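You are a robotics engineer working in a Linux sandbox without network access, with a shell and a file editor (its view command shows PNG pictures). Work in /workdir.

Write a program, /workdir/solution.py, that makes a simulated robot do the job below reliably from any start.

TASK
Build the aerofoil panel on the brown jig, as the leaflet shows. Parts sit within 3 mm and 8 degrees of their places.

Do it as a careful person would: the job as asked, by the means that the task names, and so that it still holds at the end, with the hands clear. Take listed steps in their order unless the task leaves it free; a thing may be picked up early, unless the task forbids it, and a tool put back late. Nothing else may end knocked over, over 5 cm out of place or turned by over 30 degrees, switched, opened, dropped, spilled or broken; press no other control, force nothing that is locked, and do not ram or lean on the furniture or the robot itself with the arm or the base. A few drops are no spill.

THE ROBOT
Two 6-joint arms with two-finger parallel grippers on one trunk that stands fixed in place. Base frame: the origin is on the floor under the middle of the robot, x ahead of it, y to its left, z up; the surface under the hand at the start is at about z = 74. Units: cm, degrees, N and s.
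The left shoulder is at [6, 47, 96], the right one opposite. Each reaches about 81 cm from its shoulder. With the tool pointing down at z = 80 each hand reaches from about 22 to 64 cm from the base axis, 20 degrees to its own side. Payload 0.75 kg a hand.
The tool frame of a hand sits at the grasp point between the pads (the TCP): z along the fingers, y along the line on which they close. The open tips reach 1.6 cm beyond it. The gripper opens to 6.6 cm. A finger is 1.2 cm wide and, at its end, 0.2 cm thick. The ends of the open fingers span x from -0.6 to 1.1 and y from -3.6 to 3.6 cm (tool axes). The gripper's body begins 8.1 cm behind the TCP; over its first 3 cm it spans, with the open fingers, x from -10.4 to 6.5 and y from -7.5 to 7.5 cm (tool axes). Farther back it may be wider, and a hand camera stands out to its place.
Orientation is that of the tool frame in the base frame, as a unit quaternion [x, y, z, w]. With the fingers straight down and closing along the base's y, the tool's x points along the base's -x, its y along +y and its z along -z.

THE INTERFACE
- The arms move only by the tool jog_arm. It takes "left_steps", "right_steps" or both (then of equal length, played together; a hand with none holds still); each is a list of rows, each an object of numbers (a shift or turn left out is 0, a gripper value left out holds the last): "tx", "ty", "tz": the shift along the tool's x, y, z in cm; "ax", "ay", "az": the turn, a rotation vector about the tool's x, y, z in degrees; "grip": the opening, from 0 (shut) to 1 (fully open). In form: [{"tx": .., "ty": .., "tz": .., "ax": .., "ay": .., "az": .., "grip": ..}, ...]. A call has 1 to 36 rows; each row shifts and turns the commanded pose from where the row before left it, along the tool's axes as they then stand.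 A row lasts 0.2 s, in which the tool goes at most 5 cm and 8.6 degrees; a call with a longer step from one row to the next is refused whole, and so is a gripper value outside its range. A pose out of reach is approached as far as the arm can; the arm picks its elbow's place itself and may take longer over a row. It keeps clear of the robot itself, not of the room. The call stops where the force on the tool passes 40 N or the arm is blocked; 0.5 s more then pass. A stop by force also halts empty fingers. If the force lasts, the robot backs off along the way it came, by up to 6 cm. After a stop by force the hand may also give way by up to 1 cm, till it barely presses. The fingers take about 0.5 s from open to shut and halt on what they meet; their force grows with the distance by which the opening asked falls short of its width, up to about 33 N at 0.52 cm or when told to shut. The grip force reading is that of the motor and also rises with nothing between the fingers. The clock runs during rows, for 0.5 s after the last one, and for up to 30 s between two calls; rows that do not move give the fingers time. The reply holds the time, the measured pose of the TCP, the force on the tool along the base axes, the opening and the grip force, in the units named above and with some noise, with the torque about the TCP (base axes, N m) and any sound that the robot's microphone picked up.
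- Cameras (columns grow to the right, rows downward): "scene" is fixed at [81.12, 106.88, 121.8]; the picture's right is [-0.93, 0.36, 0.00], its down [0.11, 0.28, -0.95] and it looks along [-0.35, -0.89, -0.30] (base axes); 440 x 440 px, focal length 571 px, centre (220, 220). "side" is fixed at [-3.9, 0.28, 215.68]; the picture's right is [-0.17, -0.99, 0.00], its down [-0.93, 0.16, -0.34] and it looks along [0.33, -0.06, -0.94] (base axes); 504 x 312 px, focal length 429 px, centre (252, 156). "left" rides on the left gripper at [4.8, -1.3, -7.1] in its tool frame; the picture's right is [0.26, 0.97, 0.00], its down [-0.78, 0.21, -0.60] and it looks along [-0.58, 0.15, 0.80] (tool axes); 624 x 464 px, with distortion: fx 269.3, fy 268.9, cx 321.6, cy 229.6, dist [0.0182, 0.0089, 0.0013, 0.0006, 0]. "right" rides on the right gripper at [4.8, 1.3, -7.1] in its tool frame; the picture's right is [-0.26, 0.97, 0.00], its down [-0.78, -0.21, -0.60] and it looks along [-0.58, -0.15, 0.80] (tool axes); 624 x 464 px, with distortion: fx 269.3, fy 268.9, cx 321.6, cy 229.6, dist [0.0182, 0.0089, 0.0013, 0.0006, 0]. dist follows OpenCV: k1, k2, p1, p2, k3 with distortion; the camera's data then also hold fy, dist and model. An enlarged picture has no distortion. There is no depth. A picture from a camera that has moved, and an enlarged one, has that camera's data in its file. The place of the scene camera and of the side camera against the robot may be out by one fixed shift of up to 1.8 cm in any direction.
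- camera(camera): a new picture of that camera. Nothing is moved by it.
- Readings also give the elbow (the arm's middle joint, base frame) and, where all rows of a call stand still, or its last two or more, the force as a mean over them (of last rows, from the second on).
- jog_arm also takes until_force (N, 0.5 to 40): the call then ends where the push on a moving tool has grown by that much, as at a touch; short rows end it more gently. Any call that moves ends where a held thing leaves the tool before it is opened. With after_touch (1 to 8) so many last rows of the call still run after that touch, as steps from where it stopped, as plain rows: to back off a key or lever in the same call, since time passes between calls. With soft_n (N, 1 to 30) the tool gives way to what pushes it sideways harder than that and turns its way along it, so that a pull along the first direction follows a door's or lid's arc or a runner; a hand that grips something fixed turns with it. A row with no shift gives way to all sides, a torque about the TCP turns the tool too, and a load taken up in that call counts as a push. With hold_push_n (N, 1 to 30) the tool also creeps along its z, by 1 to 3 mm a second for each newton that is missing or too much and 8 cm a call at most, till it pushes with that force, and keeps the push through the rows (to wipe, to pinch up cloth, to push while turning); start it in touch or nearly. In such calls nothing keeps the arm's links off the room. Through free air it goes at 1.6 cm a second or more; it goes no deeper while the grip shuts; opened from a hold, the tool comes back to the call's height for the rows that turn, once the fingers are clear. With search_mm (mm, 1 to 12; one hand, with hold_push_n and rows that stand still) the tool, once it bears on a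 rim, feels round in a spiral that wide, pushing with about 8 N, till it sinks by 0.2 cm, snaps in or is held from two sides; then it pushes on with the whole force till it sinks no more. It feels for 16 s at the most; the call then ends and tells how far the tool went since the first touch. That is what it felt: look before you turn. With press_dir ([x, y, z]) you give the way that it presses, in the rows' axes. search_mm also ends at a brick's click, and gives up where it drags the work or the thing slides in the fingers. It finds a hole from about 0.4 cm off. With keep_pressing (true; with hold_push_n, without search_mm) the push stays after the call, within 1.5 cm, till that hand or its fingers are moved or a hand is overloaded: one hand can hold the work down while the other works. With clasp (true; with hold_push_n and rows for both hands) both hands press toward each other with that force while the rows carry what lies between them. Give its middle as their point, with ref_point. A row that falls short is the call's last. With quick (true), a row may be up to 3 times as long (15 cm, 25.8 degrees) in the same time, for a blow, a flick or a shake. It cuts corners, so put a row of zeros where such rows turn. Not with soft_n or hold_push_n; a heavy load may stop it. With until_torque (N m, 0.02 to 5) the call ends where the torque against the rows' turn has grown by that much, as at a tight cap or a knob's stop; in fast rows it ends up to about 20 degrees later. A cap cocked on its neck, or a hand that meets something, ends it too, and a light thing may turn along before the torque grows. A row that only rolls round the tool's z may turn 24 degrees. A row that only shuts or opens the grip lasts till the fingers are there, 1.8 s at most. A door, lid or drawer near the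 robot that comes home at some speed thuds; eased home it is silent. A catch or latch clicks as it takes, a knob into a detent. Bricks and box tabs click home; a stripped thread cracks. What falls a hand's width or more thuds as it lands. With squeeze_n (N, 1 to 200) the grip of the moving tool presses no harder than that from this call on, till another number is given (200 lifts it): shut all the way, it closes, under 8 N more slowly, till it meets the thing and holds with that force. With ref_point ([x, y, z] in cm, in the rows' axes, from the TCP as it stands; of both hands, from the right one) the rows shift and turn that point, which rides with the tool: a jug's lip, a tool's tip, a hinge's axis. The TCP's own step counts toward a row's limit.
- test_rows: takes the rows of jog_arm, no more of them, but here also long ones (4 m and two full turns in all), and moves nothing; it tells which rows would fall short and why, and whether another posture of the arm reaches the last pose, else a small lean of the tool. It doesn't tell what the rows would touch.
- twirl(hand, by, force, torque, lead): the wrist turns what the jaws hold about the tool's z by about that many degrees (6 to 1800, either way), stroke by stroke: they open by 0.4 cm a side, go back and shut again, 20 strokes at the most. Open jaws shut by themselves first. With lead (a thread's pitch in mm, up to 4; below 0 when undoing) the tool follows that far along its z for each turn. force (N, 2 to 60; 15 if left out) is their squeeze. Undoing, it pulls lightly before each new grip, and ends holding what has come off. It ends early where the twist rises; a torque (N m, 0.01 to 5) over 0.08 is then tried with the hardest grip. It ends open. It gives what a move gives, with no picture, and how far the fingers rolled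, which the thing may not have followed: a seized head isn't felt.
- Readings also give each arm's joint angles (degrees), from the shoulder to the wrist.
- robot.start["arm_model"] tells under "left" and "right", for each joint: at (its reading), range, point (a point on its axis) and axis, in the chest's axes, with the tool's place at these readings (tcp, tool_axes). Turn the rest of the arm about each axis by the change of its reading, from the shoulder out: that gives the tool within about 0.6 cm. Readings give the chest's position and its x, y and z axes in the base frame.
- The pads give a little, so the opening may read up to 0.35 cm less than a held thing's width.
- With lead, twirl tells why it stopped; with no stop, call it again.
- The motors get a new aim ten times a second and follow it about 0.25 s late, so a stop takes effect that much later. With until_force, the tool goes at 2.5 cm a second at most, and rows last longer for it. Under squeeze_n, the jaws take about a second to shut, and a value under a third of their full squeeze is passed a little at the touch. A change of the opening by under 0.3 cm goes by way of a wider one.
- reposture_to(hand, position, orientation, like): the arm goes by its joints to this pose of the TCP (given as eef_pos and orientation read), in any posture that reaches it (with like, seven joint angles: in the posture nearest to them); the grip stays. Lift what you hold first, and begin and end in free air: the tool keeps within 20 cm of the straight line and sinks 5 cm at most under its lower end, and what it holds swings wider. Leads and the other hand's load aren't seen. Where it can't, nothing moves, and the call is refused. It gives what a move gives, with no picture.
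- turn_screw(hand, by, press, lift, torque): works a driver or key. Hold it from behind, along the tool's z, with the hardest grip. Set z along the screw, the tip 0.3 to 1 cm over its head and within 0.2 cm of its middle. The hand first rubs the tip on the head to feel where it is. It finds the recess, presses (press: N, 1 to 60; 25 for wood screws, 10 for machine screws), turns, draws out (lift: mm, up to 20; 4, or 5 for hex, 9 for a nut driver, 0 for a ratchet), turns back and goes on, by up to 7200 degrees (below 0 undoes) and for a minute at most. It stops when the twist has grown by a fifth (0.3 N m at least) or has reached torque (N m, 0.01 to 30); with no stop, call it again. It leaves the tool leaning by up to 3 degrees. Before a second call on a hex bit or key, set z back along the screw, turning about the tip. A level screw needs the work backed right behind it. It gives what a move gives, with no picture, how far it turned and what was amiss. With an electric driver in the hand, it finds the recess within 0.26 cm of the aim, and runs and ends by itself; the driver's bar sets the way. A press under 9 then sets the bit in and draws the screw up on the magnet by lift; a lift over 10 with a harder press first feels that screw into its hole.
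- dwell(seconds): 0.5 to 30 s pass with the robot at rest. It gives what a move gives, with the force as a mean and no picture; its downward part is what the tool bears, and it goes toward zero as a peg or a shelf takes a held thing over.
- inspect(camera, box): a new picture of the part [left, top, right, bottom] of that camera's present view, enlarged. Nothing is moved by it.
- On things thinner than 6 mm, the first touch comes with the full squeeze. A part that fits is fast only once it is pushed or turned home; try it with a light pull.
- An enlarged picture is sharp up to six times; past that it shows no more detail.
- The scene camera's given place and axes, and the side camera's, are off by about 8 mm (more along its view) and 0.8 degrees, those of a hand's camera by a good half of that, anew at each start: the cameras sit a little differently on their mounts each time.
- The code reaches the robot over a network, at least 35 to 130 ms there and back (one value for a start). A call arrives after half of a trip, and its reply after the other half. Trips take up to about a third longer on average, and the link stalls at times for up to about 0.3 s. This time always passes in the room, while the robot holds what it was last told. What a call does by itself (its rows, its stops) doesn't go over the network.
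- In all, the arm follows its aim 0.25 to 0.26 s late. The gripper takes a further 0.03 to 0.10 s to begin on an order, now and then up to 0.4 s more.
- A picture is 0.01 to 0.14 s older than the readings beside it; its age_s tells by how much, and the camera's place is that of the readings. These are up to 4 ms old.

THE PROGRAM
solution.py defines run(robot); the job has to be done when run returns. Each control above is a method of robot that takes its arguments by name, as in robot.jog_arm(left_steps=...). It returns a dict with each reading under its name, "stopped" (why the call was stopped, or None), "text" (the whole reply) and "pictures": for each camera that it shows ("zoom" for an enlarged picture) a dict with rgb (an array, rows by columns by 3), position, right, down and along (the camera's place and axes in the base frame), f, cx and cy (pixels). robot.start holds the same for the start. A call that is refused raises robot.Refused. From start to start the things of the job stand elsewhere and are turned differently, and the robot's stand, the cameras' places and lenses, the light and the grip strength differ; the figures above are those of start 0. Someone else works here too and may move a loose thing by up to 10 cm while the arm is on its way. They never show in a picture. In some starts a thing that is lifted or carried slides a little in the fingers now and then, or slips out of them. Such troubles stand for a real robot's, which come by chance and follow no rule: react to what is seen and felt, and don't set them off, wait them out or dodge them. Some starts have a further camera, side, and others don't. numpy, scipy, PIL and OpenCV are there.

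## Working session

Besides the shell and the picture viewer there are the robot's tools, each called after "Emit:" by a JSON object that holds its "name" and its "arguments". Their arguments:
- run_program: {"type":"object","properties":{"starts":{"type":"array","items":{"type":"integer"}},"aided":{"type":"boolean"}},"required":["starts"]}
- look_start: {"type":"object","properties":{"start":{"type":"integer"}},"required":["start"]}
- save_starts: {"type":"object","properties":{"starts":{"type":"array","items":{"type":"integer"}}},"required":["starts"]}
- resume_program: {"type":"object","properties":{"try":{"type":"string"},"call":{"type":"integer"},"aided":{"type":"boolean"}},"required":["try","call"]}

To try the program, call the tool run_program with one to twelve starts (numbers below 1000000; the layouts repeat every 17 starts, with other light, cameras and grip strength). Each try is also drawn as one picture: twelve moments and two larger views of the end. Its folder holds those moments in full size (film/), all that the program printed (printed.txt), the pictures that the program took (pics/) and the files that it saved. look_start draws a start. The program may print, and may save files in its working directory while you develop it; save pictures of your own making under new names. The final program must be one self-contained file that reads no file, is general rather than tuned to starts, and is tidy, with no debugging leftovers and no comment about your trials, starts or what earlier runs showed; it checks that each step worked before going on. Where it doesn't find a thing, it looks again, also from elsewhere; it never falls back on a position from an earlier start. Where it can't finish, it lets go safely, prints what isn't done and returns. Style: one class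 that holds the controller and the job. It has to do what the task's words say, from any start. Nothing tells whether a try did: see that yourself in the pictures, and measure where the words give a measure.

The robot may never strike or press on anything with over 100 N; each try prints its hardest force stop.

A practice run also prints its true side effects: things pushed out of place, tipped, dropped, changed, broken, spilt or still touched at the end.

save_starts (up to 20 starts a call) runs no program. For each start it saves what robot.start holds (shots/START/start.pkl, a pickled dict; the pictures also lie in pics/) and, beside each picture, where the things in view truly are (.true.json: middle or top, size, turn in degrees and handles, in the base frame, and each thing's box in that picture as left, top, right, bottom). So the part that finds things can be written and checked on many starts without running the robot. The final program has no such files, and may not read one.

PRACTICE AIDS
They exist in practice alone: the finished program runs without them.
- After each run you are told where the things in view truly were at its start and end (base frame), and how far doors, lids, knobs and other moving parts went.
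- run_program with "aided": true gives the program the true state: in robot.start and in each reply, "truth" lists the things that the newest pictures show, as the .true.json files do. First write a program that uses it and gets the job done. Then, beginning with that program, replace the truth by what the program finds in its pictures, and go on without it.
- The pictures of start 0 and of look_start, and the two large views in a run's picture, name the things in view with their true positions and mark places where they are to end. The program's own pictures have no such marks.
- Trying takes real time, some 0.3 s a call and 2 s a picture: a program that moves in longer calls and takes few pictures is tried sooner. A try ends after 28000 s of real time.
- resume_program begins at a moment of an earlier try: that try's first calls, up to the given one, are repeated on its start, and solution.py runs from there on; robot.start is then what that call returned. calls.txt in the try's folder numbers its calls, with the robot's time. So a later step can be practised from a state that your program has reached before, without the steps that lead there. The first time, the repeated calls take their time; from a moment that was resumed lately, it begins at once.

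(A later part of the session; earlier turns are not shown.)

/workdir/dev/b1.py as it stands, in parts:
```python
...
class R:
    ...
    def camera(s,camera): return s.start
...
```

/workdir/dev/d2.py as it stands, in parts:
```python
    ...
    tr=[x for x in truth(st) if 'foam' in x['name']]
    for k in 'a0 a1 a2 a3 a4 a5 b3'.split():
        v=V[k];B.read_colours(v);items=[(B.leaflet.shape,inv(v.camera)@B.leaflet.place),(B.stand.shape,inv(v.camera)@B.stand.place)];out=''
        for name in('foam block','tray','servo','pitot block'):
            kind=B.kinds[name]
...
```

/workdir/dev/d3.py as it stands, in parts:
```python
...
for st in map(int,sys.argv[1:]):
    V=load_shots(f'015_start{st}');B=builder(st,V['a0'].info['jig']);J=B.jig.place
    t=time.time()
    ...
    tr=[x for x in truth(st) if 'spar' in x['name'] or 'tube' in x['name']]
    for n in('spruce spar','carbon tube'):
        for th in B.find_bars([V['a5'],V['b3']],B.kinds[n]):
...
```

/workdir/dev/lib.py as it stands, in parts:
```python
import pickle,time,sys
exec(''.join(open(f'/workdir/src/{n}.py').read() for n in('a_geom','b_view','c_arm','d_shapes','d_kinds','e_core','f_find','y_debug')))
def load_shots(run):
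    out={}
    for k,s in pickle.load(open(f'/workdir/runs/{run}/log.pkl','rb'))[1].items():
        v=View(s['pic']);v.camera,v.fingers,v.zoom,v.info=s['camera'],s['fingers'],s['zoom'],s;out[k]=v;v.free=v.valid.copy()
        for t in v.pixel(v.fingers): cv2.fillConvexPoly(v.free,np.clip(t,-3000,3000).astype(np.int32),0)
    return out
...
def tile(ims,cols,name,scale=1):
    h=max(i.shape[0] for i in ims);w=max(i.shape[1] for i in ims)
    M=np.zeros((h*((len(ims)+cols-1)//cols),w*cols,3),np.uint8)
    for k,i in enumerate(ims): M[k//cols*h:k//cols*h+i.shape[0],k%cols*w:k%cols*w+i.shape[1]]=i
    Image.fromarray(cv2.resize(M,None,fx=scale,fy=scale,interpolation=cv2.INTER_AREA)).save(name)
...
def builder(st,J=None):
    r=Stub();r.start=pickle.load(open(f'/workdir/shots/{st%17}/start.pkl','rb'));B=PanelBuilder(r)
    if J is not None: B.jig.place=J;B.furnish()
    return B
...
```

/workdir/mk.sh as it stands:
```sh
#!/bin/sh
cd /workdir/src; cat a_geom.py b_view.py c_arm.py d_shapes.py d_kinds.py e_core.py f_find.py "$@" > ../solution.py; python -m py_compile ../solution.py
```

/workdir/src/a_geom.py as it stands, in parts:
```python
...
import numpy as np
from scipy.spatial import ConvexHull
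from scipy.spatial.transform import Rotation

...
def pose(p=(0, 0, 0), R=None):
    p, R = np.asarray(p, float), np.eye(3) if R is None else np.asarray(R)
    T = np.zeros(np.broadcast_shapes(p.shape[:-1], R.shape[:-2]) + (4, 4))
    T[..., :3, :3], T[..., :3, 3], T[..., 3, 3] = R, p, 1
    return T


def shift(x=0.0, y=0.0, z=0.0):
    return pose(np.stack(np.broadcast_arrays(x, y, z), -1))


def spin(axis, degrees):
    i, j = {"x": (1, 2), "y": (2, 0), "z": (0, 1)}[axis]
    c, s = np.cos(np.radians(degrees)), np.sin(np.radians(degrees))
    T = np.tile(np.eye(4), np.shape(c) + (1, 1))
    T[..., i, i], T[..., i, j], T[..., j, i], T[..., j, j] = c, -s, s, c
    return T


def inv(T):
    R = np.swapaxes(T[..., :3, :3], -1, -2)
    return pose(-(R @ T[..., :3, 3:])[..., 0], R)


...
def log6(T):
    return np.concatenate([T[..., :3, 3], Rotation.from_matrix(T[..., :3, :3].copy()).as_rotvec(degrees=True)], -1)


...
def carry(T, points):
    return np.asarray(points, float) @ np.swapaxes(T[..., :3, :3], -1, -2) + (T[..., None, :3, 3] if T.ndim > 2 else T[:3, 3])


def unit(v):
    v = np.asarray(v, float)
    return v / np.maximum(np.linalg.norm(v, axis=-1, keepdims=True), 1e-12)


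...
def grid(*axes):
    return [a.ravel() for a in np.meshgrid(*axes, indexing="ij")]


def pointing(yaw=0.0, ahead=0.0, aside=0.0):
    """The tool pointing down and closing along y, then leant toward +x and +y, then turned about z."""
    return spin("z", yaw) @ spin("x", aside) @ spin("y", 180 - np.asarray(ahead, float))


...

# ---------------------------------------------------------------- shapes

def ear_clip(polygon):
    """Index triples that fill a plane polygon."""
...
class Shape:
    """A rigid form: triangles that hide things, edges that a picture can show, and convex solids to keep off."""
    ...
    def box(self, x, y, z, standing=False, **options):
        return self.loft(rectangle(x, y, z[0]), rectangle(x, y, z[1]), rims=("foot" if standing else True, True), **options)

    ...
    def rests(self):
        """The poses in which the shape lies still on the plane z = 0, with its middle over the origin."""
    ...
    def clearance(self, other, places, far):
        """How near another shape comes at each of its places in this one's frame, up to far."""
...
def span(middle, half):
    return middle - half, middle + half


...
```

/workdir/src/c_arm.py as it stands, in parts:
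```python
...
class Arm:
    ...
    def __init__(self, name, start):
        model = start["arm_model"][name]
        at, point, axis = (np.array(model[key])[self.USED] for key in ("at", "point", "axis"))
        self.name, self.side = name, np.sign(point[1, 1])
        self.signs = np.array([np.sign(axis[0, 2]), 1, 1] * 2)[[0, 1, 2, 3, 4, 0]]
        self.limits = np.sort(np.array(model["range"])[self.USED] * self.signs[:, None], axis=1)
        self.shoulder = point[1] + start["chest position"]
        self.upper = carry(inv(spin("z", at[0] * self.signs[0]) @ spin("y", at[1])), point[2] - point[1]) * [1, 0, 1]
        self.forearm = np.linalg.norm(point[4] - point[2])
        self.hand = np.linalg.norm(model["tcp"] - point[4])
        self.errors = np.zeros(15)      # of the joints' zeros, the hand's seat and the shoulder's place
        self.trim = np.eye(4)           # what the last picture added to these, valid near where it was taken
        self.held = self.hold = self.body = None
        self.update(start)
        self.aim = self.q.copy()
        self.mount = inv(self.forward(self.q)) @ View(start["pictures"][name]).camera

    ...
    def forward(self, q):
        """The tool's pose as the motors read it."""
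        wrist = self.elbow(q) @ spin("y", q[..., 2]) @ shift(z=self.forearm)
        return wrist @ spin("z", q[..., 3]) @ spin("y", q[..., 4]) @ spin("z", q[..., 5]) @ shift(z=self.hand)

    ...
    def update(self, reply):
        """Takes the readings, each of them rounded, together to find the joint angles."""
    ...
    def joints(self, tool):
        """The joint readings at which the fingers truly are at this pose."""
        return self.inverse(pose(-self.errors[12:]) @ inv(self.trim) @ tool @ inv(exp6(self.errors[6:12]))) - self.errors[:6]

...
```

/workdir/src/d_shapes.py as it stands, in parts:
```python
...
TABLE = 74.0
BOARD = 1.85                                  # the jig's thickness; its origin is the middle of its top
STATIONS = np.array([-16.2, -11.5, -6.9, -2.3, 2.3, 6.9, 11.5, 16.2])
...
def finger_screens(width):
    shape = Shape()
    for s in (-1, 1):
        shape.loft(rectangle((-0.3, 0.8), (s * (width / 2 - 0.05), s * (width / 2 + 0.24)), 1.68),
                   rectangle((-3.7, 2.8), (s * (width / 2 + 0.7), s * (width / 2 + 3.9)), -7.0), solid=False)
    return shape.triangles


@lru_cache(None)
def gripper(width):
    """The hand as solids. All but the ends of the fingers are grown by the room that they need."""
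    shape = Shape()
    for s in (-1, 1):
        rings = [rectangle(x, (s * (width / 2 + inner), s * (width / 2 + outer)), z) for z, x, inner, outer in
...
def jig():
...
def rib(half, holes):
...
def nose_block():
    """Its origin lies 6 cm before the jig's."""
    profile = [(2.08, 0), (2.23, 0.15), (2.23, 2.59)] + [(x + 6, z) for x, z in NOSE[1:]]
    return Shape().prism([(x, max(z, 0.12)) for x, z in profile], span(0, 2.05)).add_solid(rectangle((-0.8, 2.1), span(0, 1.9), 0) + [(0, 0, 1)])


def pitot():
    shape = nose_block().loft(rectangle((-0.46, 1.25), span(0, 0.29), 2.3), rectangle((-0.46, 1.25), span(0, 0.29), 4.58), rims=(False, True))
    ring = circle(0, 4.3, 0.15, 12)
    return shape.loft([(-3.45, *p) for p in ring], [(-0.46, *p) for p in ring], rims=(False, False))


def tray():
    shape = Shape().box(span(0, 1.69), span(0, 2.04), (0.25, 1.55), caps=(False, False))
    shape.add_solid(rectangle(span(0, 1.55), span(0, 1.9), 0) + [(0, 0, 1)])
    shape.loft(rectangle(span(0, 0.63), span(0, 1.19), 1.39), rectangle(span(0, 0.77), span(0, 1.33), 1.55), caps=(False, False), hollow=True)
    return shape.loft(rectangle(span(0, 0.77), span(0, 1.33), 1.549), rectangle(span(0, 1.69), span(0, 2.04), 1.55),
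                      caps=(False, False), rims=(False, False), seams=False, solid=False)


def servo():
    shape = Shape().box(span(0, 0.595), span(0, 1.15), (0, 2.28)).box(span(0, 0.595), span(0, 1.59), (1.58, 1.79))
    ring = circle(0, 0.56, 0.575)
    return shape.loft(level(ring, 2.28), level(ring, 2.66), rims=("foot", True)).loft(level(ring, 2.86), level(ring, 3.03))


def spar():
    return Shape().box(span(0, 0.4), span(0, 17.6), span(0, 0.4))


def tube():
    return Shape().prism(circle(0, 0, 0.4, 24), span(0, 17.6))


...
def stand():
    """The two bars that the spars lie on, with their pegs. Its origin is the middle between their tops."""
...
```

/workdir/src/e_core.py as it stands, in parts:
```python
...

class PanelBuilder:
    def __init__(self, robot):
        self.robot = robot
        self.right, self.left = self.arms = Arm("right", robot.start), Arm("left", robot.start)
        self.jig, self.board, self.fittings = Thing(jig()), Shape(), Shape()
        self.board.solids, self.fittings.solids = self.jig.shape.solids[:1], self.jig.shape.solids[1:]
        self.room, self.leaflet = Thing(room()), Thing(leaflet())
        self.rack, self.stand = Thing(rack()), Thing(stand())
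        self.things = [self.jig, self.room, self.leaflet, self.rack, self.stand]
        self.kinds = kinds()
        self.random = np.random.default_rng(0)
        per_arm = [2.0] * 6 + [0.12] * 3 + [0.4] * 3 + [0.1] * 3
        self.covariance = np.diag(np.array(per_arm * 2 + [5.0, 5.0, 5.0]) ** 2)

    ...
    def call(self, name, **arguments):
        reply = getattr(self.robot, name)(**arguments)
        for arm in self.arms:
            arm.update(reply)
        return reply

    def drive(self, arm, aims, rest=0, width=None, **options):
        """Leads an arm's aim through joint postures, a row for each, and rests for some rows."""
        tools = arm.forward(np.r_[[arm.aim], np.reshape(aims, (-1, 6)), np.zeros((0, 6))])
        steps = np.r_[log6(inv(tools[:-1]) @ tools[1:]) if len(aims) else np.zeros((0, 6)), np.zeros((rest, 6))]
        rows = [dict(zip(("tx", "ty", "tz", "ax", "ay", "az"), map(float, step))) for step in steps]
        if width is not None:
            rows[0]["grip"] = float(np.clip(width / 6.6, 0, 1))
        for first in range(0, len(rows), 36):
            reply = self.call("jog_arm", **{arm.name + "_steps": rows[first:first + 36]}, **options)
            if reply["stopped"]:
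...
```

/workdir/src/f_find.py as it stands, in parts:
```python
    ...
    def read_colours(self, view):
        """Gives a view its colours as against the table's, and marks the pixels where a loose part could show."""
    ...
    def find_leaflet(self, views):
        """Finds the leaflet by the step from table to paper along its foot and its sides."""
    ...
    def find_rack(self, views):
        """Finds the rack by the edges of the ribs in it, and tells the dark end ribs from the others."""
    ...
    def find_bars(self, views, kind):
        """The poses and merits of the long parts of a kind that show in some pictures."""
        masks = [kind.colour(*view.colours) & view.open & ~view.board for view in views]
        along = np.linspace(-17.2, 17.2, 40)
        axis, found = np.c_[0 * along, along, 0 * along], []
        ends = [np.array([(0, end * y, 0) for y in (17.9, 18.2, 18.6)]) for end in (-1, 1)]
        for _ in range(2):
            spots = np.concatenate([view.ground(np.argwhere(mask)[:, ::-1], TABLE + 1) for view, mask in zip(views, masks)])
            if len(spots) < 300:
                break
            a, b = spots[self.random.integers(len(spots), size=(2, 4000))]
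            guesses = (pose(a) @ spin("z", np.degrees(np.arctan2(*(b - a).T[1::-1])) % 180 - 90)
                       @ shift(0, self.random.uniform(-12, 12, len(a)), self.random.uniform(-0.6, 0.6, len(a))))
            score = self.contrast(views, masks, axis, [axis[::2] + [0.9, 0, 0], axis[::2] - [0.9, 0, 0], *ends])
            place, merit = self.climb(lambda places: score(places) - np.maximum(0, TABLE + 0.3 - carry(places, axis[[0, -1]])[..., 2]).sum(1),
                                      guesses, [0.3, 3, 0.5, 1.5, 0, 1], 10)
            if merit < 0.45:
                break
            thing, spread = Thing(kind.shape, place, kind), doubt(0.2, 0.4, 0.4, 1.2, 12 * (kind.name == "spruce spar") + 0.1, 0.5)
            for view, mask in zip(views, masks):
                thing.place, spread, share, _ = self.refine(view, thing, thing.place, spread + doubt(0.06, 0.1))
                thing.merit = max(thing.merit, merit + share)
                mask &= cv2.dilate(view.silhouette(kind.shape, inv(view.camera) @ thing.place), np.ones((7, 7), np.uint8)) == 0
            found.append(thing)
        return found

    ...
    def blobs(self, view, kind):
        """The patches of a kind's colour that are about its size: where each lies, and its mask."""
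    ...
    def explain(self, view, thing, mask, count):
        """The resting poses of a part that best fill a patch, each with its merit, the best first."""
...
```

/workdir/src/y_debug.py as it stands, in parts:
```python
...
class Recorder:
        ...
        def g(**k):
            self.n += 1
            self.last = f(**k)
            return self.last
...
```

View /workdir/tmp/m.png

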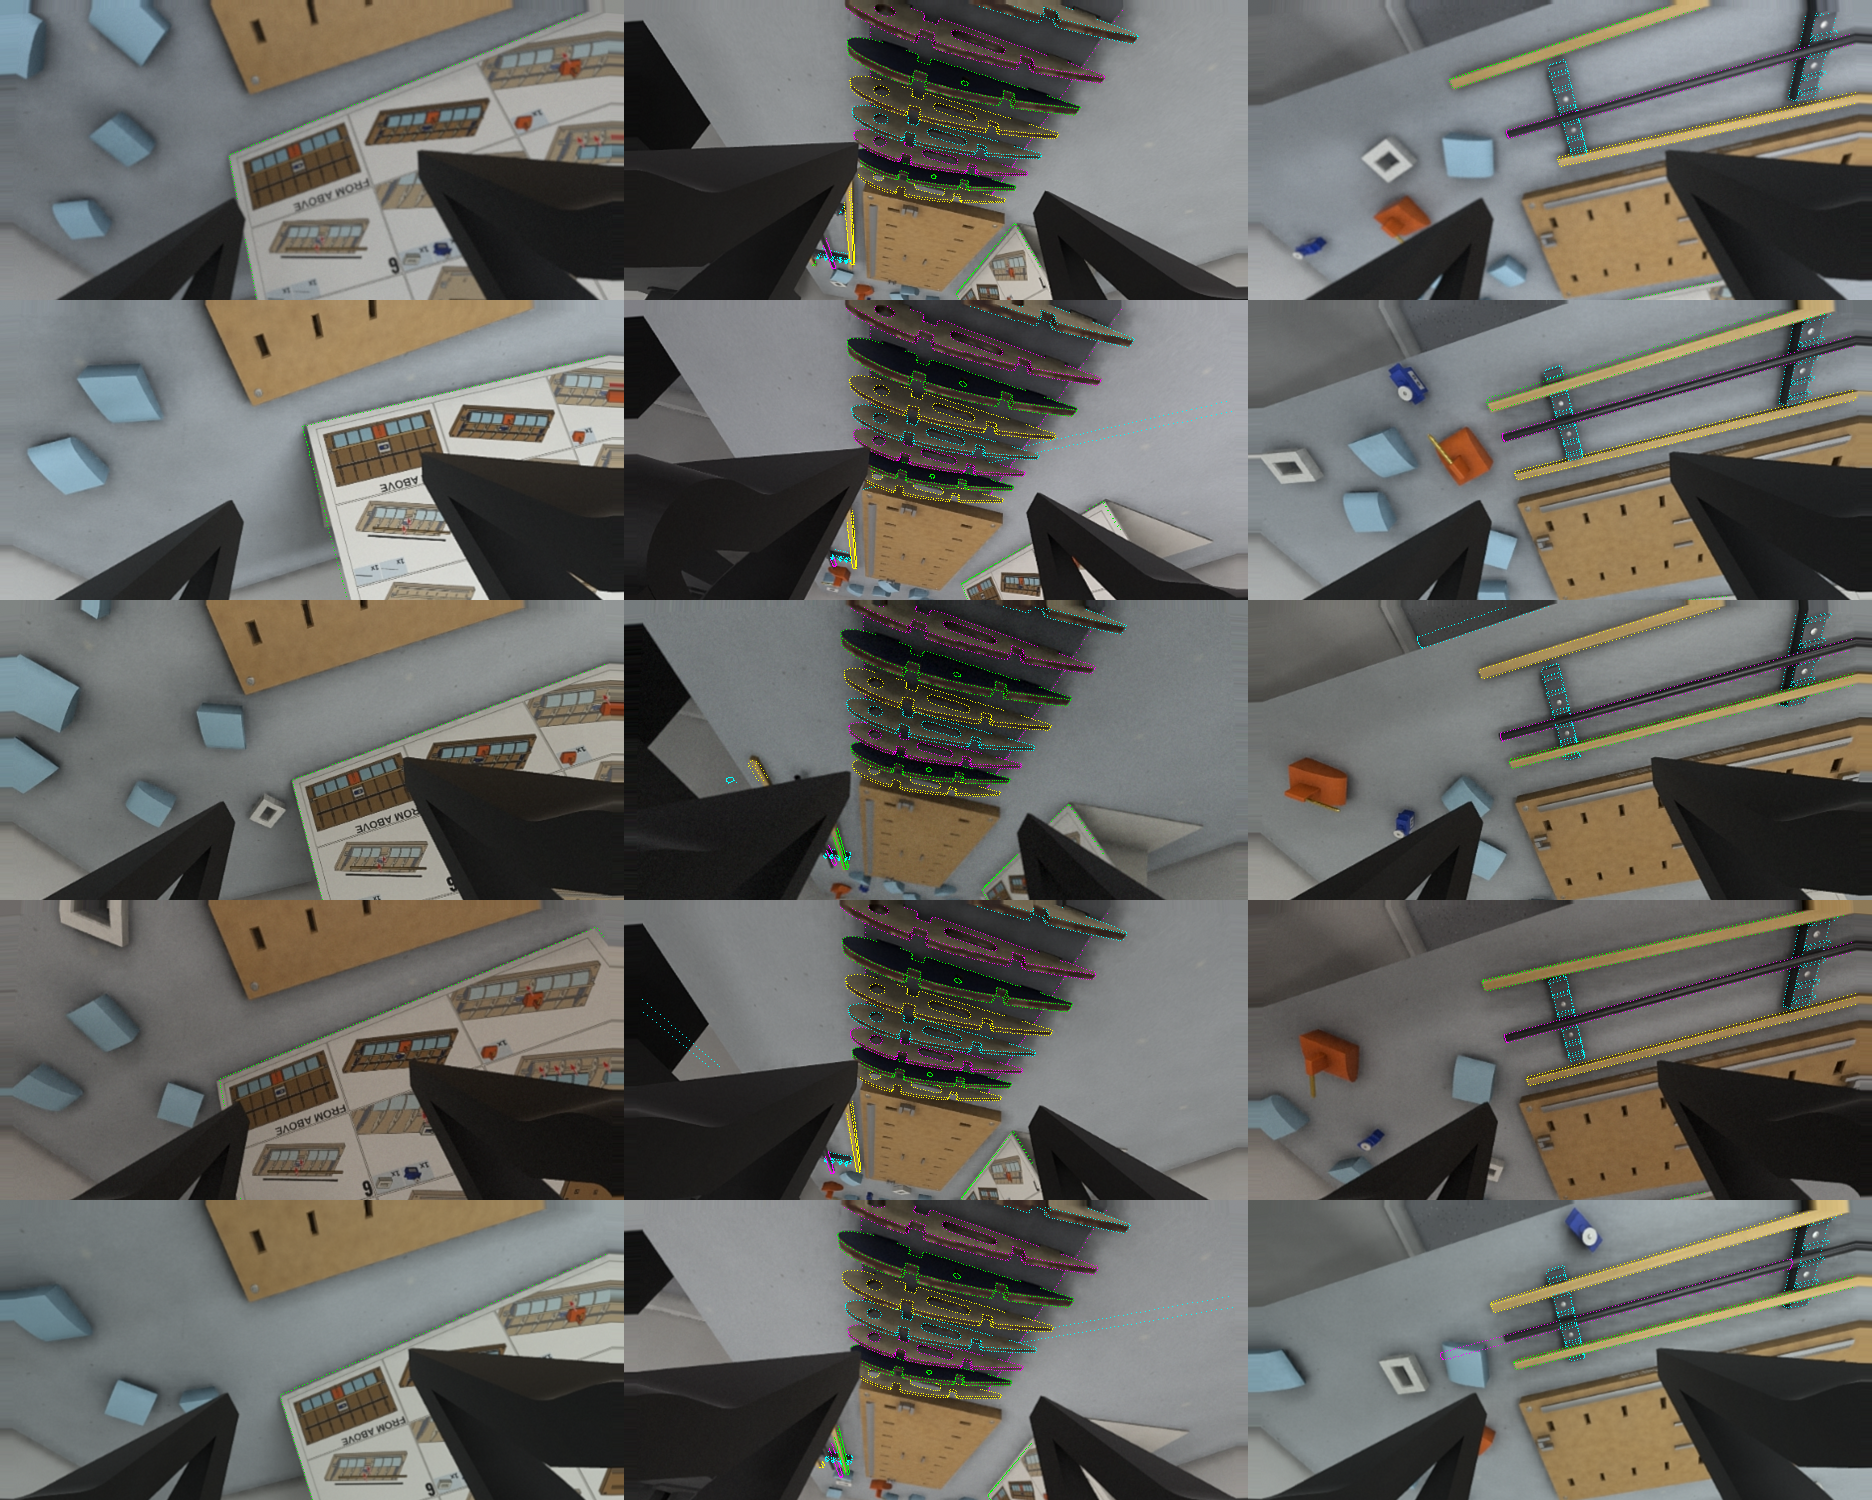

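```bash
cd /workdir; cat > src/d_kinds.py <<'E'


def jaws(width, floor, frames=np.eye(4), xs=(0,), leans=(0,), cost=0.0):
    """Grasps that close along a frame's y and reach down to its z = floor: the tool's pose, the width and a cost."""
    x, lean, flip = grid(xs, leans, (0, 180))
    tools = shift(x, 0, floor + 0.5 * abs(np.sin(np.radians(lean)))) @ pointing(0, lean) @ spin("z", flip) @ shift(-0.24, 0, -1.62)
    return [(frame @ tool, width, cost + abs(slant) / 45) for frame in frames.reshape(-1, 4, 4) for tool, slant in zip(tools, lean)]


def all_round(axis, width, middle, depth=0.3):
    """Grasps from every side that close along an axis of a part."""
    frame = {"x": spin("z", 90), "y": np.eye(4), "z": spin("x", 90)}[axis]
    return jaws(width, -depth, pose(middle) @ frame @ spin("y", np.arange(0, 360, 30)), cost=3)


class Kind:
    """A kind of part: its form, its colour by warmth (red over blue), redness (over green) and brightness, and its grasps."""

    def __init__(self, name, shape, colour, grasps, turns=(), squeeze=200, drops=(0,)):
        self.name, self.shape, self.colour, self.squeeze = name, shape, colour, squeeze
        self.turns = np.array([np.eye(4), *turns])       # those that leave it looking the same
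        self.drops = np.array(drops)                     # the heights from which it slides home by itself
        self.long = np.ptp(shape.cloud[:, 1]) > 30
        self.rests = shape.rests()
        self.grasps = [grasp for grasp in grasps if shape.clearance(gripper(round(grasp[1] + 0.2, 1)), grasp[0][None], 0.1)[0] > 0]


def kinds():
    ends, across, leans = (np.eye(4), spin("z", 180)), spin("z", 90), np.arange(-45, 46, 15)

    def bar_grasps(floor):
        return [grasp for y in np.arange(-3, 4) * 4.6 for grasp in jaws(0.8, floor, across, [y], leans, abs(y) / 3)]

    def rib_grasps(width):
        upright = [grasp for x, floor, cost in ((-6.8, 0.8, 5), (-4.5, 1.1, 3), (-2.1, 1.1, 1), (-0.1, 1.1, 0), (1.9, 0.7, 1), (4.6, 0.3, 3),
                                                (6.6, 0.15, 5)) for grasp in jaws(width, floor, xs=[x], leans=leans, cost=cost)]
        return (upright + jaws(width, -1.2, spin("y", 180), (-1.9, 2.1), (-45, 0, 45), 3)
                + jaws(2.5, 0.03 - width / 2, shift(-1, 0, 1.25) @ spin("x", np.array([90, -90])), leans=(-20, 0, 20), cost=3))

    def nose_grasps():
        return all_round("y", 4.1, (0.4, 0, 1.3)) + all_round("x", 4.5, (0, 0, 1.0), 0.4) + all_round("z", 2.55, (1.2, 0, 1.28))

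    return {kind.name: kind for kind in (
        Kind("spruce spar", spar(), lambda warm, red, bright: (warm > 0.32) & (red < 0.4), bar_grasps(-0.28),
             [end @ spin("y", roll) for end in ends for roll in (0, 90, 180, 270)][1:]),
        Kind("carbon tube", tube(), lambda warm, red, bright: (bright < -0.4) & (abs(warm) < 0.25), bar_grasps(-0.35),
             [end @ spin("y", roll) for end in ends for roll in (0, -30, -15, 15, 30)][1:]),
        Kind("plywood rib", rib(0.2, [(-5.89, 1.16, 0.58, 0), (-0.23, 1.13, 0.51, 1.22)]),
             lambda warm, red, bright: (warm > 0.15) & (warm < 0.46), rib_grasps(0.4)),
        Kind("end rib", rib(0.3, [(-0.3, 1.55, 0.25, 0)]), lambda warm, red, bright: (warm < -0.15) & (bright < -0.6), rib_grasps(0.6)),
        Kind("foam block", nose_block(), lambda warm, red, bright: (warm < -0.12) & (warm > -0.45) & (red < 0.48 * warm),
             jaws(4.1, 1.65, xs=[1.1], leans=leans) + nose_grasps(), squeeze=8, drops=(1.05,)),
        Kind("tray", tray(), lambda warm, red, bright: (bright > 0.11) & (abs(warm - 0.05) < 0.14),
             jaws(3.38, 0.6, across, (-0.8, 0, 0.8), np.arange(-30, 31, 10)) + jaws(4.08, 0.8, leans=leans, cost=1)
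             + all_round("x", 3.38, (0, 0, 0.8)) + all_round("y", 4.08, (0, 0, 0.8))
             + all_round("z", 1.55, (1.15, 0, 0.78)) + all_round("z", 1.55, (-1.15, 0, 0.78)), ends[1:], drops=(0, 1.75)),
        Kind("servo", servo(), lambda warm, red, bright: (warm < -0.42) & (bright > -1.05),
             jaws(1.19, 1.65, across, leans=leans) + jaws(2.3, 1.85, leans=leans, cost=1.5)
             + all_round("x", 1.19, (0, 0, 1.1), 0.2) + all_round("y", 2.3, (0, 0, 0.8), 0.2), drops=(0, 0.4)),
        Kind("pitot block", pitot(), lambda warm, red, bright: (warm > 0.8) & (red > 0.42),
             jaws(0.58, 3.0, xs=[0.4], leans=leans) + all_round("y", 0.58, (0.4, 0, 3.7), 0.2) + nose_grasps()))}


class Thing:
    """Something in the room. A part has a kind, and a seat once it lies where it belongs."""

    def __init__(self, shape, place=None, kind=None):
        self.shape, self.place, self.kind = shape, place, kind
        self.seat, self.merit = None, 0.0


class Seat:
    """Where a part belongs on the jig, and how deep it goes in between its neighbours."""

    def __init__(self, name, place, depth):
        self.name, self.place, self.depth = name, place, depth


def leaflet_steps():
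    bays = (STATIONS[1:] + STATIONS[:-1]) / 2 + [0.05, 0, 0, 0, 0, 0, -0.05]
    return ([Seat("spruce spar", shift(-3.28, 0, 0.4), 0.7)]
            + [Seat("end rib" if abs(y) > 16 else "plywood rib", shift(y=y), 1.1) for y in STATIONS]
            + [Seat("foam block", shift(-6, y), 2.6) for y in np.delete(bays, 3)]
            + [Seat("tray", shift(-0.2), 2.5), Seat("servo", shift(-0.2), 1.55), Seat("spruce spar", shift(-3.29, 0, 2.2), 0.8),
               Seat("carbon tube", shift(2.93, 0, 1.38), 1.0), Seat("pitot block", shift(-6), 2.6)])
E
cat > src/g_plan.py <<'E'

    # ------------------------------------------------------------ planning

    def reach_costs(self, places, tools):
        """For each place of a part, what it costs the arms to hold it by each grasp: the right arm's columns, then the left's."""
        room = np.concatenate([arm.room(arm.joints(places[:, None] @ tools)) for arm in self.arms], 1)
        return np.where(room > 3, np.maximum(14 - room, 0) / 5, np.inf)

    def access_costs(self, thing, places, tools, openings, lift):
        """The same where the part lies among other things and the open hand has to come and go from above."""
        costs = np.maximum(self.reach_costs(places, tools), self.reach_costs(shift(z=4) @ places, tools))
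        poses = places[:, None] @ np.r_[tools, tools]
        costs[poses[..., 2, 2] > -0.5] = np.inf
        costs += np.maximum((poses @ self.right.mount)[..., 2, 2] + 0.75, 0) * 5
        skip = [thing] + [arm.body for arm in self.arms]
        for opening in np.unique(openings):
            chosen = np.isfinite(costs) & (np.r_[openings, openings] == opening)
            if chosen.any():
                room = np.minimum(*(self.clearance(gripper(opening), way, skip, 0.7)
                                    for way in (shift(z=lift) @ poses[chosen], backed(poses[chosen], 2.5))))
                costs[chosen] += np.where(room > 0.03, 5 * (0.7 - room), np.inf)
        return costs

    def table_places(self, thing):
        """Places on free parts of the table where a part may be put down."""
        x, y = grid(np.arange(-20, 21, 3), np.arange(-48, 30, 3))
        spots = self.jig.place @ shift(x, y, 1 - BOARD)
        ball = Shape().box(span(0, 1), span(0, 1), (0, 1))
        need = np.ptp(thing.shape.cloud, axis=0).max() / 2 + 2.5
        spots = spots[self.clearance(ball, spots, [thing, self.room] + [arm.body for arm in self.arms], need) >= need]
        distances = np.array([abs(np.linalg.norm(spots[:, :2, 3] - arm.shoulder[:2], axis=1) - 38) for arm in self.arms])
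        best = sorted({each.argmin() for each in (*distances, distances.max(0))}) if len(spots) and not thing.kind.long else []
        return (spots[best, None, None] @ shift(z=-1) @ spin("z", np.arange(0, 360, 20))[:, None] @ thing.kind.rests[:1]).reshape(-1, 4, 4)

    def meeting_places(self):
        """Places in the air, between the arms, where a part may change hands."""
        x, y, z = self.random.uniform((28, -12, TABLE + 16), (44, 6, TABLE + 30), (700, 3)).T
        return shift(x, y, z) @ pose(R=Rotation.random(len(x), random_state=self.random).as_matrix())

    def plan(self, thing, seat):
        """The cheapest way to bring a part to its seat, over changes of hands and of grasp.

        Gives the cost and the first move: a method and its arguments."""
        kind, holder = thing.kind, self.holder(thing)
        grasps = kind.grasps + ([(inv(holder.hold), holder.span, 0.0)] if holder else [])
        tools, widths, own = (np.array(column) for column in zip(*grasps))
        n, own = len(grasps), np.r_[own, own]
        sources = thing.place @ kind.turns
        goals = (shift(z=kind.drops)[:, None] @ self.jig.place @ seat.place @ kind.turns).reshape(-1, 4, 4)
        seating = self.access_costs(thing, goals, tools, opened(widths, 0.5), 0) + np.repeat(kind.drops, len(kind.turns))[:, None] * 6
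        graph = np.full((2 * n + 2, 2 * n + 2), np.inf)
        graph[:-2, -1] = seating.min(0) + own + 1
        if holder:
            graph[-2, self.arms.index(holder) * n + n - 1] = 1
        else:
            taking = self.access_costs(thing, sources, tools, opened(widths), 0.3)
            graph[-2, :-2] = taking.min(0) + own / 2 + 1
        relays, moves = None, {}
        if (graph[-2] + graph[:, -1]).min() > self.RELAY + 6:
            relays = [(places, self.reach_costs(places, tools)) for places in (self.meeting_places(), self.table_places(thing))]
            relays[1][1][np.tile((relays[1][0][:, None] @ tools)[..., 2, 2] > -0.5, 2)] = np.inf
            air, table = (np.isfinite(costs).T.astype(np.float32) @ np.isfinite(costs) > 0 for _, costs in relays)
            air &= np.arange(2 * n)[:, None] // n != np.arange(2 * n) // n
            if holder:
                air[:, [n - 1, 2 * n - 1]] = table[:, [n - 1, 2 * n - 1]] = False
        for _ in range(1500):
            if relays:
                graph[:-2, :-2] = np.where(air, self.RELAY, np.where(table, 1.3 * self.RELAY, np.inf)) + own / 2
            totals, before = dijkstra(graph, indices=2 * n, return_predecessors=True)
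            if not np.isfinite(totals[-1]):
                break
            route = [before[-1]]
            while before[route[0]] != 2 * n:
                route.insert(0, before[route[0]])
            untried = [pair for pair in zip(route[:-1], route[1:]) if pair not in moves]
            if not untried:
                arm, grasp = self.arms[route[0] // n], grasps[route[0] % n]
                if not holder:
                    return totals[-1], self.pick, (arm, thing, sources[taking[:, route[0]].argmin()], grasp)
                if len(route) == 1:
                    return totals[-1], self.insert, (arm, seat, goals[seating[:, route[0]].argmin()])
                return totals[-1], *moves[route[0], route[1]]
            a, b = untried[0]
            giver, taker = self.arms[a // n], self.arms[b // n]
            if air[a, b]:
                air[a] &= np.tile(self.side_by_side(kind, grasps[a % n]) + [False] * bool(holder), 2)
                place = self.meeting(thing, *relays[0], (a, b), (grasps[a % n], grasps[b % n])) if air[a, b] else None
                air[a, b] = place is not None
                if air[a, b]:
                    moves[a, b] = self.hand_over, (giver, taker, place, grasps[b % n])
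            else:
                places, costs = relays[1]
                for node in (a, b):
                    if node not in moves:
                        moves[node] = costs[:, node] = self.access_costs(
                            thing, places, tools[[node % n]], opened(widths[[node % n]]), 0.3)[:, node // n]
                        table[node] = table[:, node] = table[node] & np.isfinite(costs + costs[:, [node]]).any(0)
                if table[a, b]:
                    moves[a, b] = self.put_down, (giver, places[(costs[:, a] + costs[:, b]).argmin()])
        return np.inf, None, None

    def side_by_side(self, kind, grasp):
        """Which of a kind's grasps leave room for this one at the same time."""
        key = kind.name, grasp[0].tobytes()
        if key not in self.known_pairs:
            tools, widths, _ = (np.array(column) for column in zip(*kind.grasps))
            room = np.zeros(len(tools))
            for width in np.unique(widths):
                room[widths == width] = gripper(opened(grasp[1], 0.8)).clearance(
                    gripper(opened(width)), inv(grasp[0]) @ tools[widths == width], 0.4)
            self.known_pairs[key] = list(room > 0.3)
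        return self.known_pairs[key]

    def meeting(self, thing, places, costs, nodes, grasps):
        """The best of some places for two hands to hold a part at once, if any will do."""
        arms = [self.arms[2 * node // costs.shape[1]] for node in nodes]
        total = costs[:, nodes].sum(1)
        places, total = places[np.isfinite(total)], total[np.isfinite(total)]
        postures = [[arm.joints(places @ grasp[0] @ shift(z=-back)) for back in (0, 6)] for arm, grasp in zip(arms, grasps)]
        total = total + sum(abs(q[0] - arm.q).max(1) / 150 + np.where(arm.room(q[1]) > 3, 0, np.inf) for arm, q in zip(arms, postures))
        total[~(elbow_room(arms[0], postures[0][0], arms[1], postures[1][0]) > 2)] = np.inf
        skip = [thing] + [arm.body for arm in arms]
        for k in np.argsort(total)[:min(6, np.isfinite(total).sum())]:
            shapes = [(thing.shape, places[[k]])] + [(gripper(3.0), places[[k]] @ grasp[0] @ shift(z=np.array([0, -6]))) for grasp in grasps]
            if all(self.clearance(shape, at, skip, 3).min() >= 3 for shape, at in shapes):
                return places[k]
        return None
E
python - <<'E'
s=open('/workdir/src/a_geom.py').read()
s=s.replace("from scipy.spatial import ConvexHull\n","from scipy.sparse.csgraph import dijkstra\nfrom scipy.spatial import ConvexHull\n")
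s=s.replace('''

# ---------------------------------------------------------------- shapes''','''

def backed(tool, distance):
    """A tool's pose drawn back, half along the fingers and half straight up."""
    return pose(np.asarray(distance)[..., None] * unit([0, 0, 1] - tool[..., :3, 2])) @ tool


# ---------------------------------------------------------------- shapes''')
open('/workdir/src/a_geom.py','w').write(s)
s=open('/workdir/src/c_arm.py').read()
s=s.replace("        self.held = self.hold = self.body = None\n","        self.slack = np.zeros(6)        # where in its play each joint's aim stands\n        self.held = self.hold = self.span = self.body = None\n")
s+='''
    def spine(self, q):
        """Points along the forearm (eight) and on to the hand's body."""
        elbow, tool = self.elbow(q)[..., :3, 3], self.forward(q)
        wrist, body = (tool[..., :3, 3] - back * tool[..., :3, 2] for back in (self.hand, 10))
        return np.moveaxis(np.concatenate([np.linspace(elbow, wrist, 8), np.linspace(wrist, body, 4)[1:]]), 0, -2)


def elbow_room(one, q_one, other, q_other):
    """The room between the forearm of either arm and the other arm."""
    distances = np.linalg.norm(one.spine(q_one)[..., None, :] - other.spine(q_other)[..., None, :, :], axis=-1)
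    distances[..., 8:, 8:] = np.inf
    return distances.min((-1, -2)) - 11
'''
open('/workdir/src/c_arm.py','w').write(s)
s=open('/workdir/src/d_shapes.py').read()
s=s.replace('''@lru_cache(None)
def gripper(width):
    """The hand as solids. All but the ends of the fingers are grown by the room that they need."""
    shape = Shape()
''','''def opened(width, by=1.4):
    return np.round(np.minimum(width + by, 6.6), 1)


@lru_cache(None)
def gripper(width):
    """The hand as solids. All but the ends of the fingers are grown by the room that they need."""
    shape = Shape()
    shape.triangles = finger_screens(width)
''')
open('/workdir/src/d_shapes.py','w').write(s)
s=open('/workdir/src/e_core.py').read()
s=s.replace('''class PanelBuilder:
    def __init__''','''class PanelBuilder:
    RELAY = 12      # what a change of hands costs in a plan

    def __init__''')
s=s.replace('''        self.things = [self.jig, self.room, self.leaflet, self.rack, self.stand]
        self.kinds = kinds()
''','''        for arm in self.arms:
            arm.body = Thing(gripper(6.6), arm.tool())
        self.things = [self.jig, self.room, self.leaflet, self.rack, self.stand, self.right.body, self.left.body]
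        self.kinds, self.known_pairs = kinds(), {}
        self.reference = self.jig.shape
''')
s=s.replace('''            arm.update(reply)
        return reply
''','''            arm.update(reply)
            arm.body.shape, arm.body.place = gripper(opened(arm.width, 0)), arm.tool()
            if arm.held:
                arm.held.place = arm.tool() @ arm.hold
        return reply

    def holder(self, thing):
        return next((arm for arm in self.arms if arm.held is thing), None)

    def other(self, arm):
        return self.arms[1 - self.arms.index(arm)]
''')
open('/workdir/src/e_core.py','w').write(s)
s=open('/workdir/dev/lib.py').read()
s=s.replace("'f_find','y_debug'","'f_find','g_plan','h_move','i_job','y_debug'")
open('/workdir/dev/lib.py','w').write(s)
s=open('/workdir/mk.sh').read()
s=s.replace("f_find.py","f_find.py g_plan.py h_move.py i_job.py")
open('/workdir/mk.sh','w').write(s)
E
printf '\n    def pick(self): pass\n    def insert(self): pass\n    def hand_over(self): pass\n    def put_down(self): pass\n' > src/h_move.py; : > src/i_job.py
cat > dev/d4.py <<'E'
from lib import *
import inspect
def desc(B,kind,g):
    T=g[0];tip=carry(T,(.24,0,1.62));return f"tip{np.round(tip,1)} z{np.round(T[:3,2],1)} cam{np.round(T[:3,0],1)}"
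for st in map(int,sys.argv[1:]):
    V=load_shots(f'015_start{st}');t=time.time();B=builder(st,V['a0'].info['jig']);J=B.jig.place
    print('start',st,log6(J),{k:len(x.grasps) for k,x in B.kinds.items()},round(time.time()-t,1))
    B.stand.place=J@shift(-17.1,0,-.65)
    for k in V: B.read_colours(V[k])
    B.find_leaflet([V['a0'],V['b0']]);B.find_rack([V['b1'],V['b2']])
    for n in('spruce spar','carbon tube'): B.things+=[t for t in B.find_bars([V['a5'],V['b3']],B.kinds[n]) if t.merit>1.5]
    for k in 'a0 a1 a2 a3 a4 a5'.split():
        v=V[k];B.read_colours(v)
        for name in('foam block','tray','servo','pitot block'):
            kind=B.kinds[name]
            for mid,mask in B.blobs(v,kind):
                if np.linalg.norm(mid-v.camera[:3,3])>48: continue
                th=Thing(kind.shape,None,kind);th.merit,th.place=B.explain(v,th,mask,3)[0]
                if th.merit<1.45: continue
                old=[o for o in B.things if o.kind and np.linalg.norm(o.place[:3,3]-th.place[:3,3])<3.5]
                if old and old[0].merit>th.merit: continue
                B.things=[o for o in B.things if o not in old]+[th]
    for seat in leaflet_steps():
        c=[o for o in B.things if o.kind and o.kind.name==seat.name and o.seat is None]
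        if not c: print('none',seat.name);continue
        th=c[0];t=time.time();out=''
        for i in range(6):
            cost,m,a=B.plan(th,seat)
            if m is None: out+=' FAIL';break
            out+=f' | {cost:.1f} {m.__name__} {a[0].name[0]}'
            if m==B.pick: arm,g=a[0],a[3];arm.held,arm.hold,arm.span=th,inv(g[0]),g[1];out+=' '+desc(B,0,g)
            elif m==B.hand_over: a[0].held=None;arm,g=a[1],a[3];arm.held,arm.hold,arm.span=th,inv(g[0]),g[1];out+=' '+desc(B,0,g)
            elif m==B.put_down: a[0].held=None;th.place=a[1]
            else: out+=f" drop{a[2][2,3]-(J@seat.place)[2,3]:.1f}";break
        for arm in B.arms: arm.held=None
        th.place=J@seat.place;th.seat=seat
        print(seat.name[:6],f'{seat.place[1,3]:.0f}',f'{time.time()-t:.1f}s',out.replace('  ',' ').replace('. ',' ').replace('-0 ','0 '))
E
cd dev; python d4.py 8
```

```text
start 8 [ 54.53 -12.33  75.85   0.     0.     0.35] {'spruce spar': 80, 'carbon tube': 80, 'plywood rib': 117, 'end rib': 117, 'foam block': 86, 'tray': 152, 'servo': 64, 'pitot block': 71} 0.7
spruce 0 0.2s  | 7.2 pick r tip[ 0  4.6 -0.3] z[ 0 0 -1.] cam[0 1 0.] | 4.9 insert r drop0.0
end ri -16 1.5s  | 18.3 pick l tip[-6.8 0  1.2] z[ 0.7 0 -0.7] cam[0.7 0 0.7] | 15.0 hand_over l tip[-0.1 0  1.2] z[-0.3 0 -1 ] cam[-1  0  0.3] | 2.5 insert r drop0.0
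plywoo -12 1.5s  | 18.5 pick l tip[-6.8 0  1.2] z[ 0.7 0 -0.7] cam[0.7 0 0.7] | 15.5 hand_over l tip[1.9 0 0.7] z[ 0 0 -1.] cam[-1 0 -0.] | 2.0 insert r drop0.0
plywoo -7 0.9s  | 19.4 pick l tip[-6.8 0  1.2] z[ 0.7 0 -0.7] cam[0.7 0 0.7] | 16.2 hand_over l tip[1.9 0 0.7] z[ 0 0 -1.] cam[-1 0 -0.] | 2.7 insert r drop0.0
plywoo -2 0.7s  | 21.2 pick l tip[-6.8 0  1.2] z[ 0.7 0 -0.7] cam[-0.7 0 -0.7] | 15.1 hand_over l tip[-0.1 0  1.1] z[ 0 0 -1.] cam[-1 0 -0.] | 3.1 insert r drop0.0
plywoo 2 0.8s  | 22.7 pick l tip[4.6 0 0.3] z[ 0 0 -1.] cam[-1 0 -0.] | 20.0 hand_over l tip[-4.5 0  1.5] z[ 0.7 0 -0.7] cam[0.7 0 0.7] | 2.0 insert r drop0.0
plywoo 7 0.6s  | 22.6 pick l tip[6.6 0 0.1] z[ 0 0 -1.] cam[-1 0 -0.] | 18.4 hand_over l tip[-2.1 0  1.5] z[ 0.7 0 -0.7] cam[0.7 0 0.7] | 3.4 insert r drop0.0
plywoo 12 0.1s  | 10.6 pick l tip[-4.5 0  1.3] z[ 0.5 0 -0.9] cam[0.9 0 0.5] | 3.5 insert l drop0.0
end ri 16 0.1s  | 3.9 pick l tip[-0.1 0  1.5] z[ 0.7 0 -0.7] cam[0.7 0 0.7] | 2.2 insert l drop0.0
foam b -14 0.1s  | 14.9 pick r tip[1.1 0 1.9] z[-0.5 0 -0.9] cam[-0.9 0  0.5] | 12.6 insert r drop1.0
foam b -9 0.1s  | 14.1 pick r tip[1.1 0 2 ] z[ 0.7 0 -0.7] cam[0.7 0 0.7] | 10.7 insert r drop1.0
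foam b -5 0.1s  | 11.1 pick r tip[1.1 0 1.6] z[ 0 0 -1.] cam[1 0 0.] | 11.1 insert r drop1.0
foam b 5 0.1s  | 12.1 pick r tip[1.1 0 1.6] z[ 0 0 -1.] cam[1 0 0.] | 12.1 insert r drop1.0
foam b 9 0.1s  | 11.6 pick r tip[1.1 0 1.8] z[ 0.3 0 -1 ] cam[1 0 0.3] | 11.1 insert r drop1.0
foam b 14 0.2s  | 12.7 pick r tip[1.1 0 2 ] z[ 0.7 0 -0.7] cam[0.7 0 0.7] | 11.2 insert r drop1.0
tray 0 0.4s  | 5.5 pick r tip[0 0.8 0.8] z[ 0  0.3 -0.9] cam[0  0.9 0.3] | 4.8 insert r drop0.0
none servo
spruce 0 0.3s  | 2.7 pick r tip[ 0  0 -0.3] z[ 0 0 -1.] cam[0 1 0.] | 2.7 insert r drop0.0
carbon 0 1.2s  | 4.3 pick r tip[ 0  4.6 -0.4] z[ 0 0 -1.] cam[0 -1 -0.] | 2.0 insert r drop0.0
pitot  0 0.2s  | 2.0 pick r tip[0.4 0 3 ] z[ 0 0 -1.] cam[1 0 0.] | 2.0 insert r drop0.0
```

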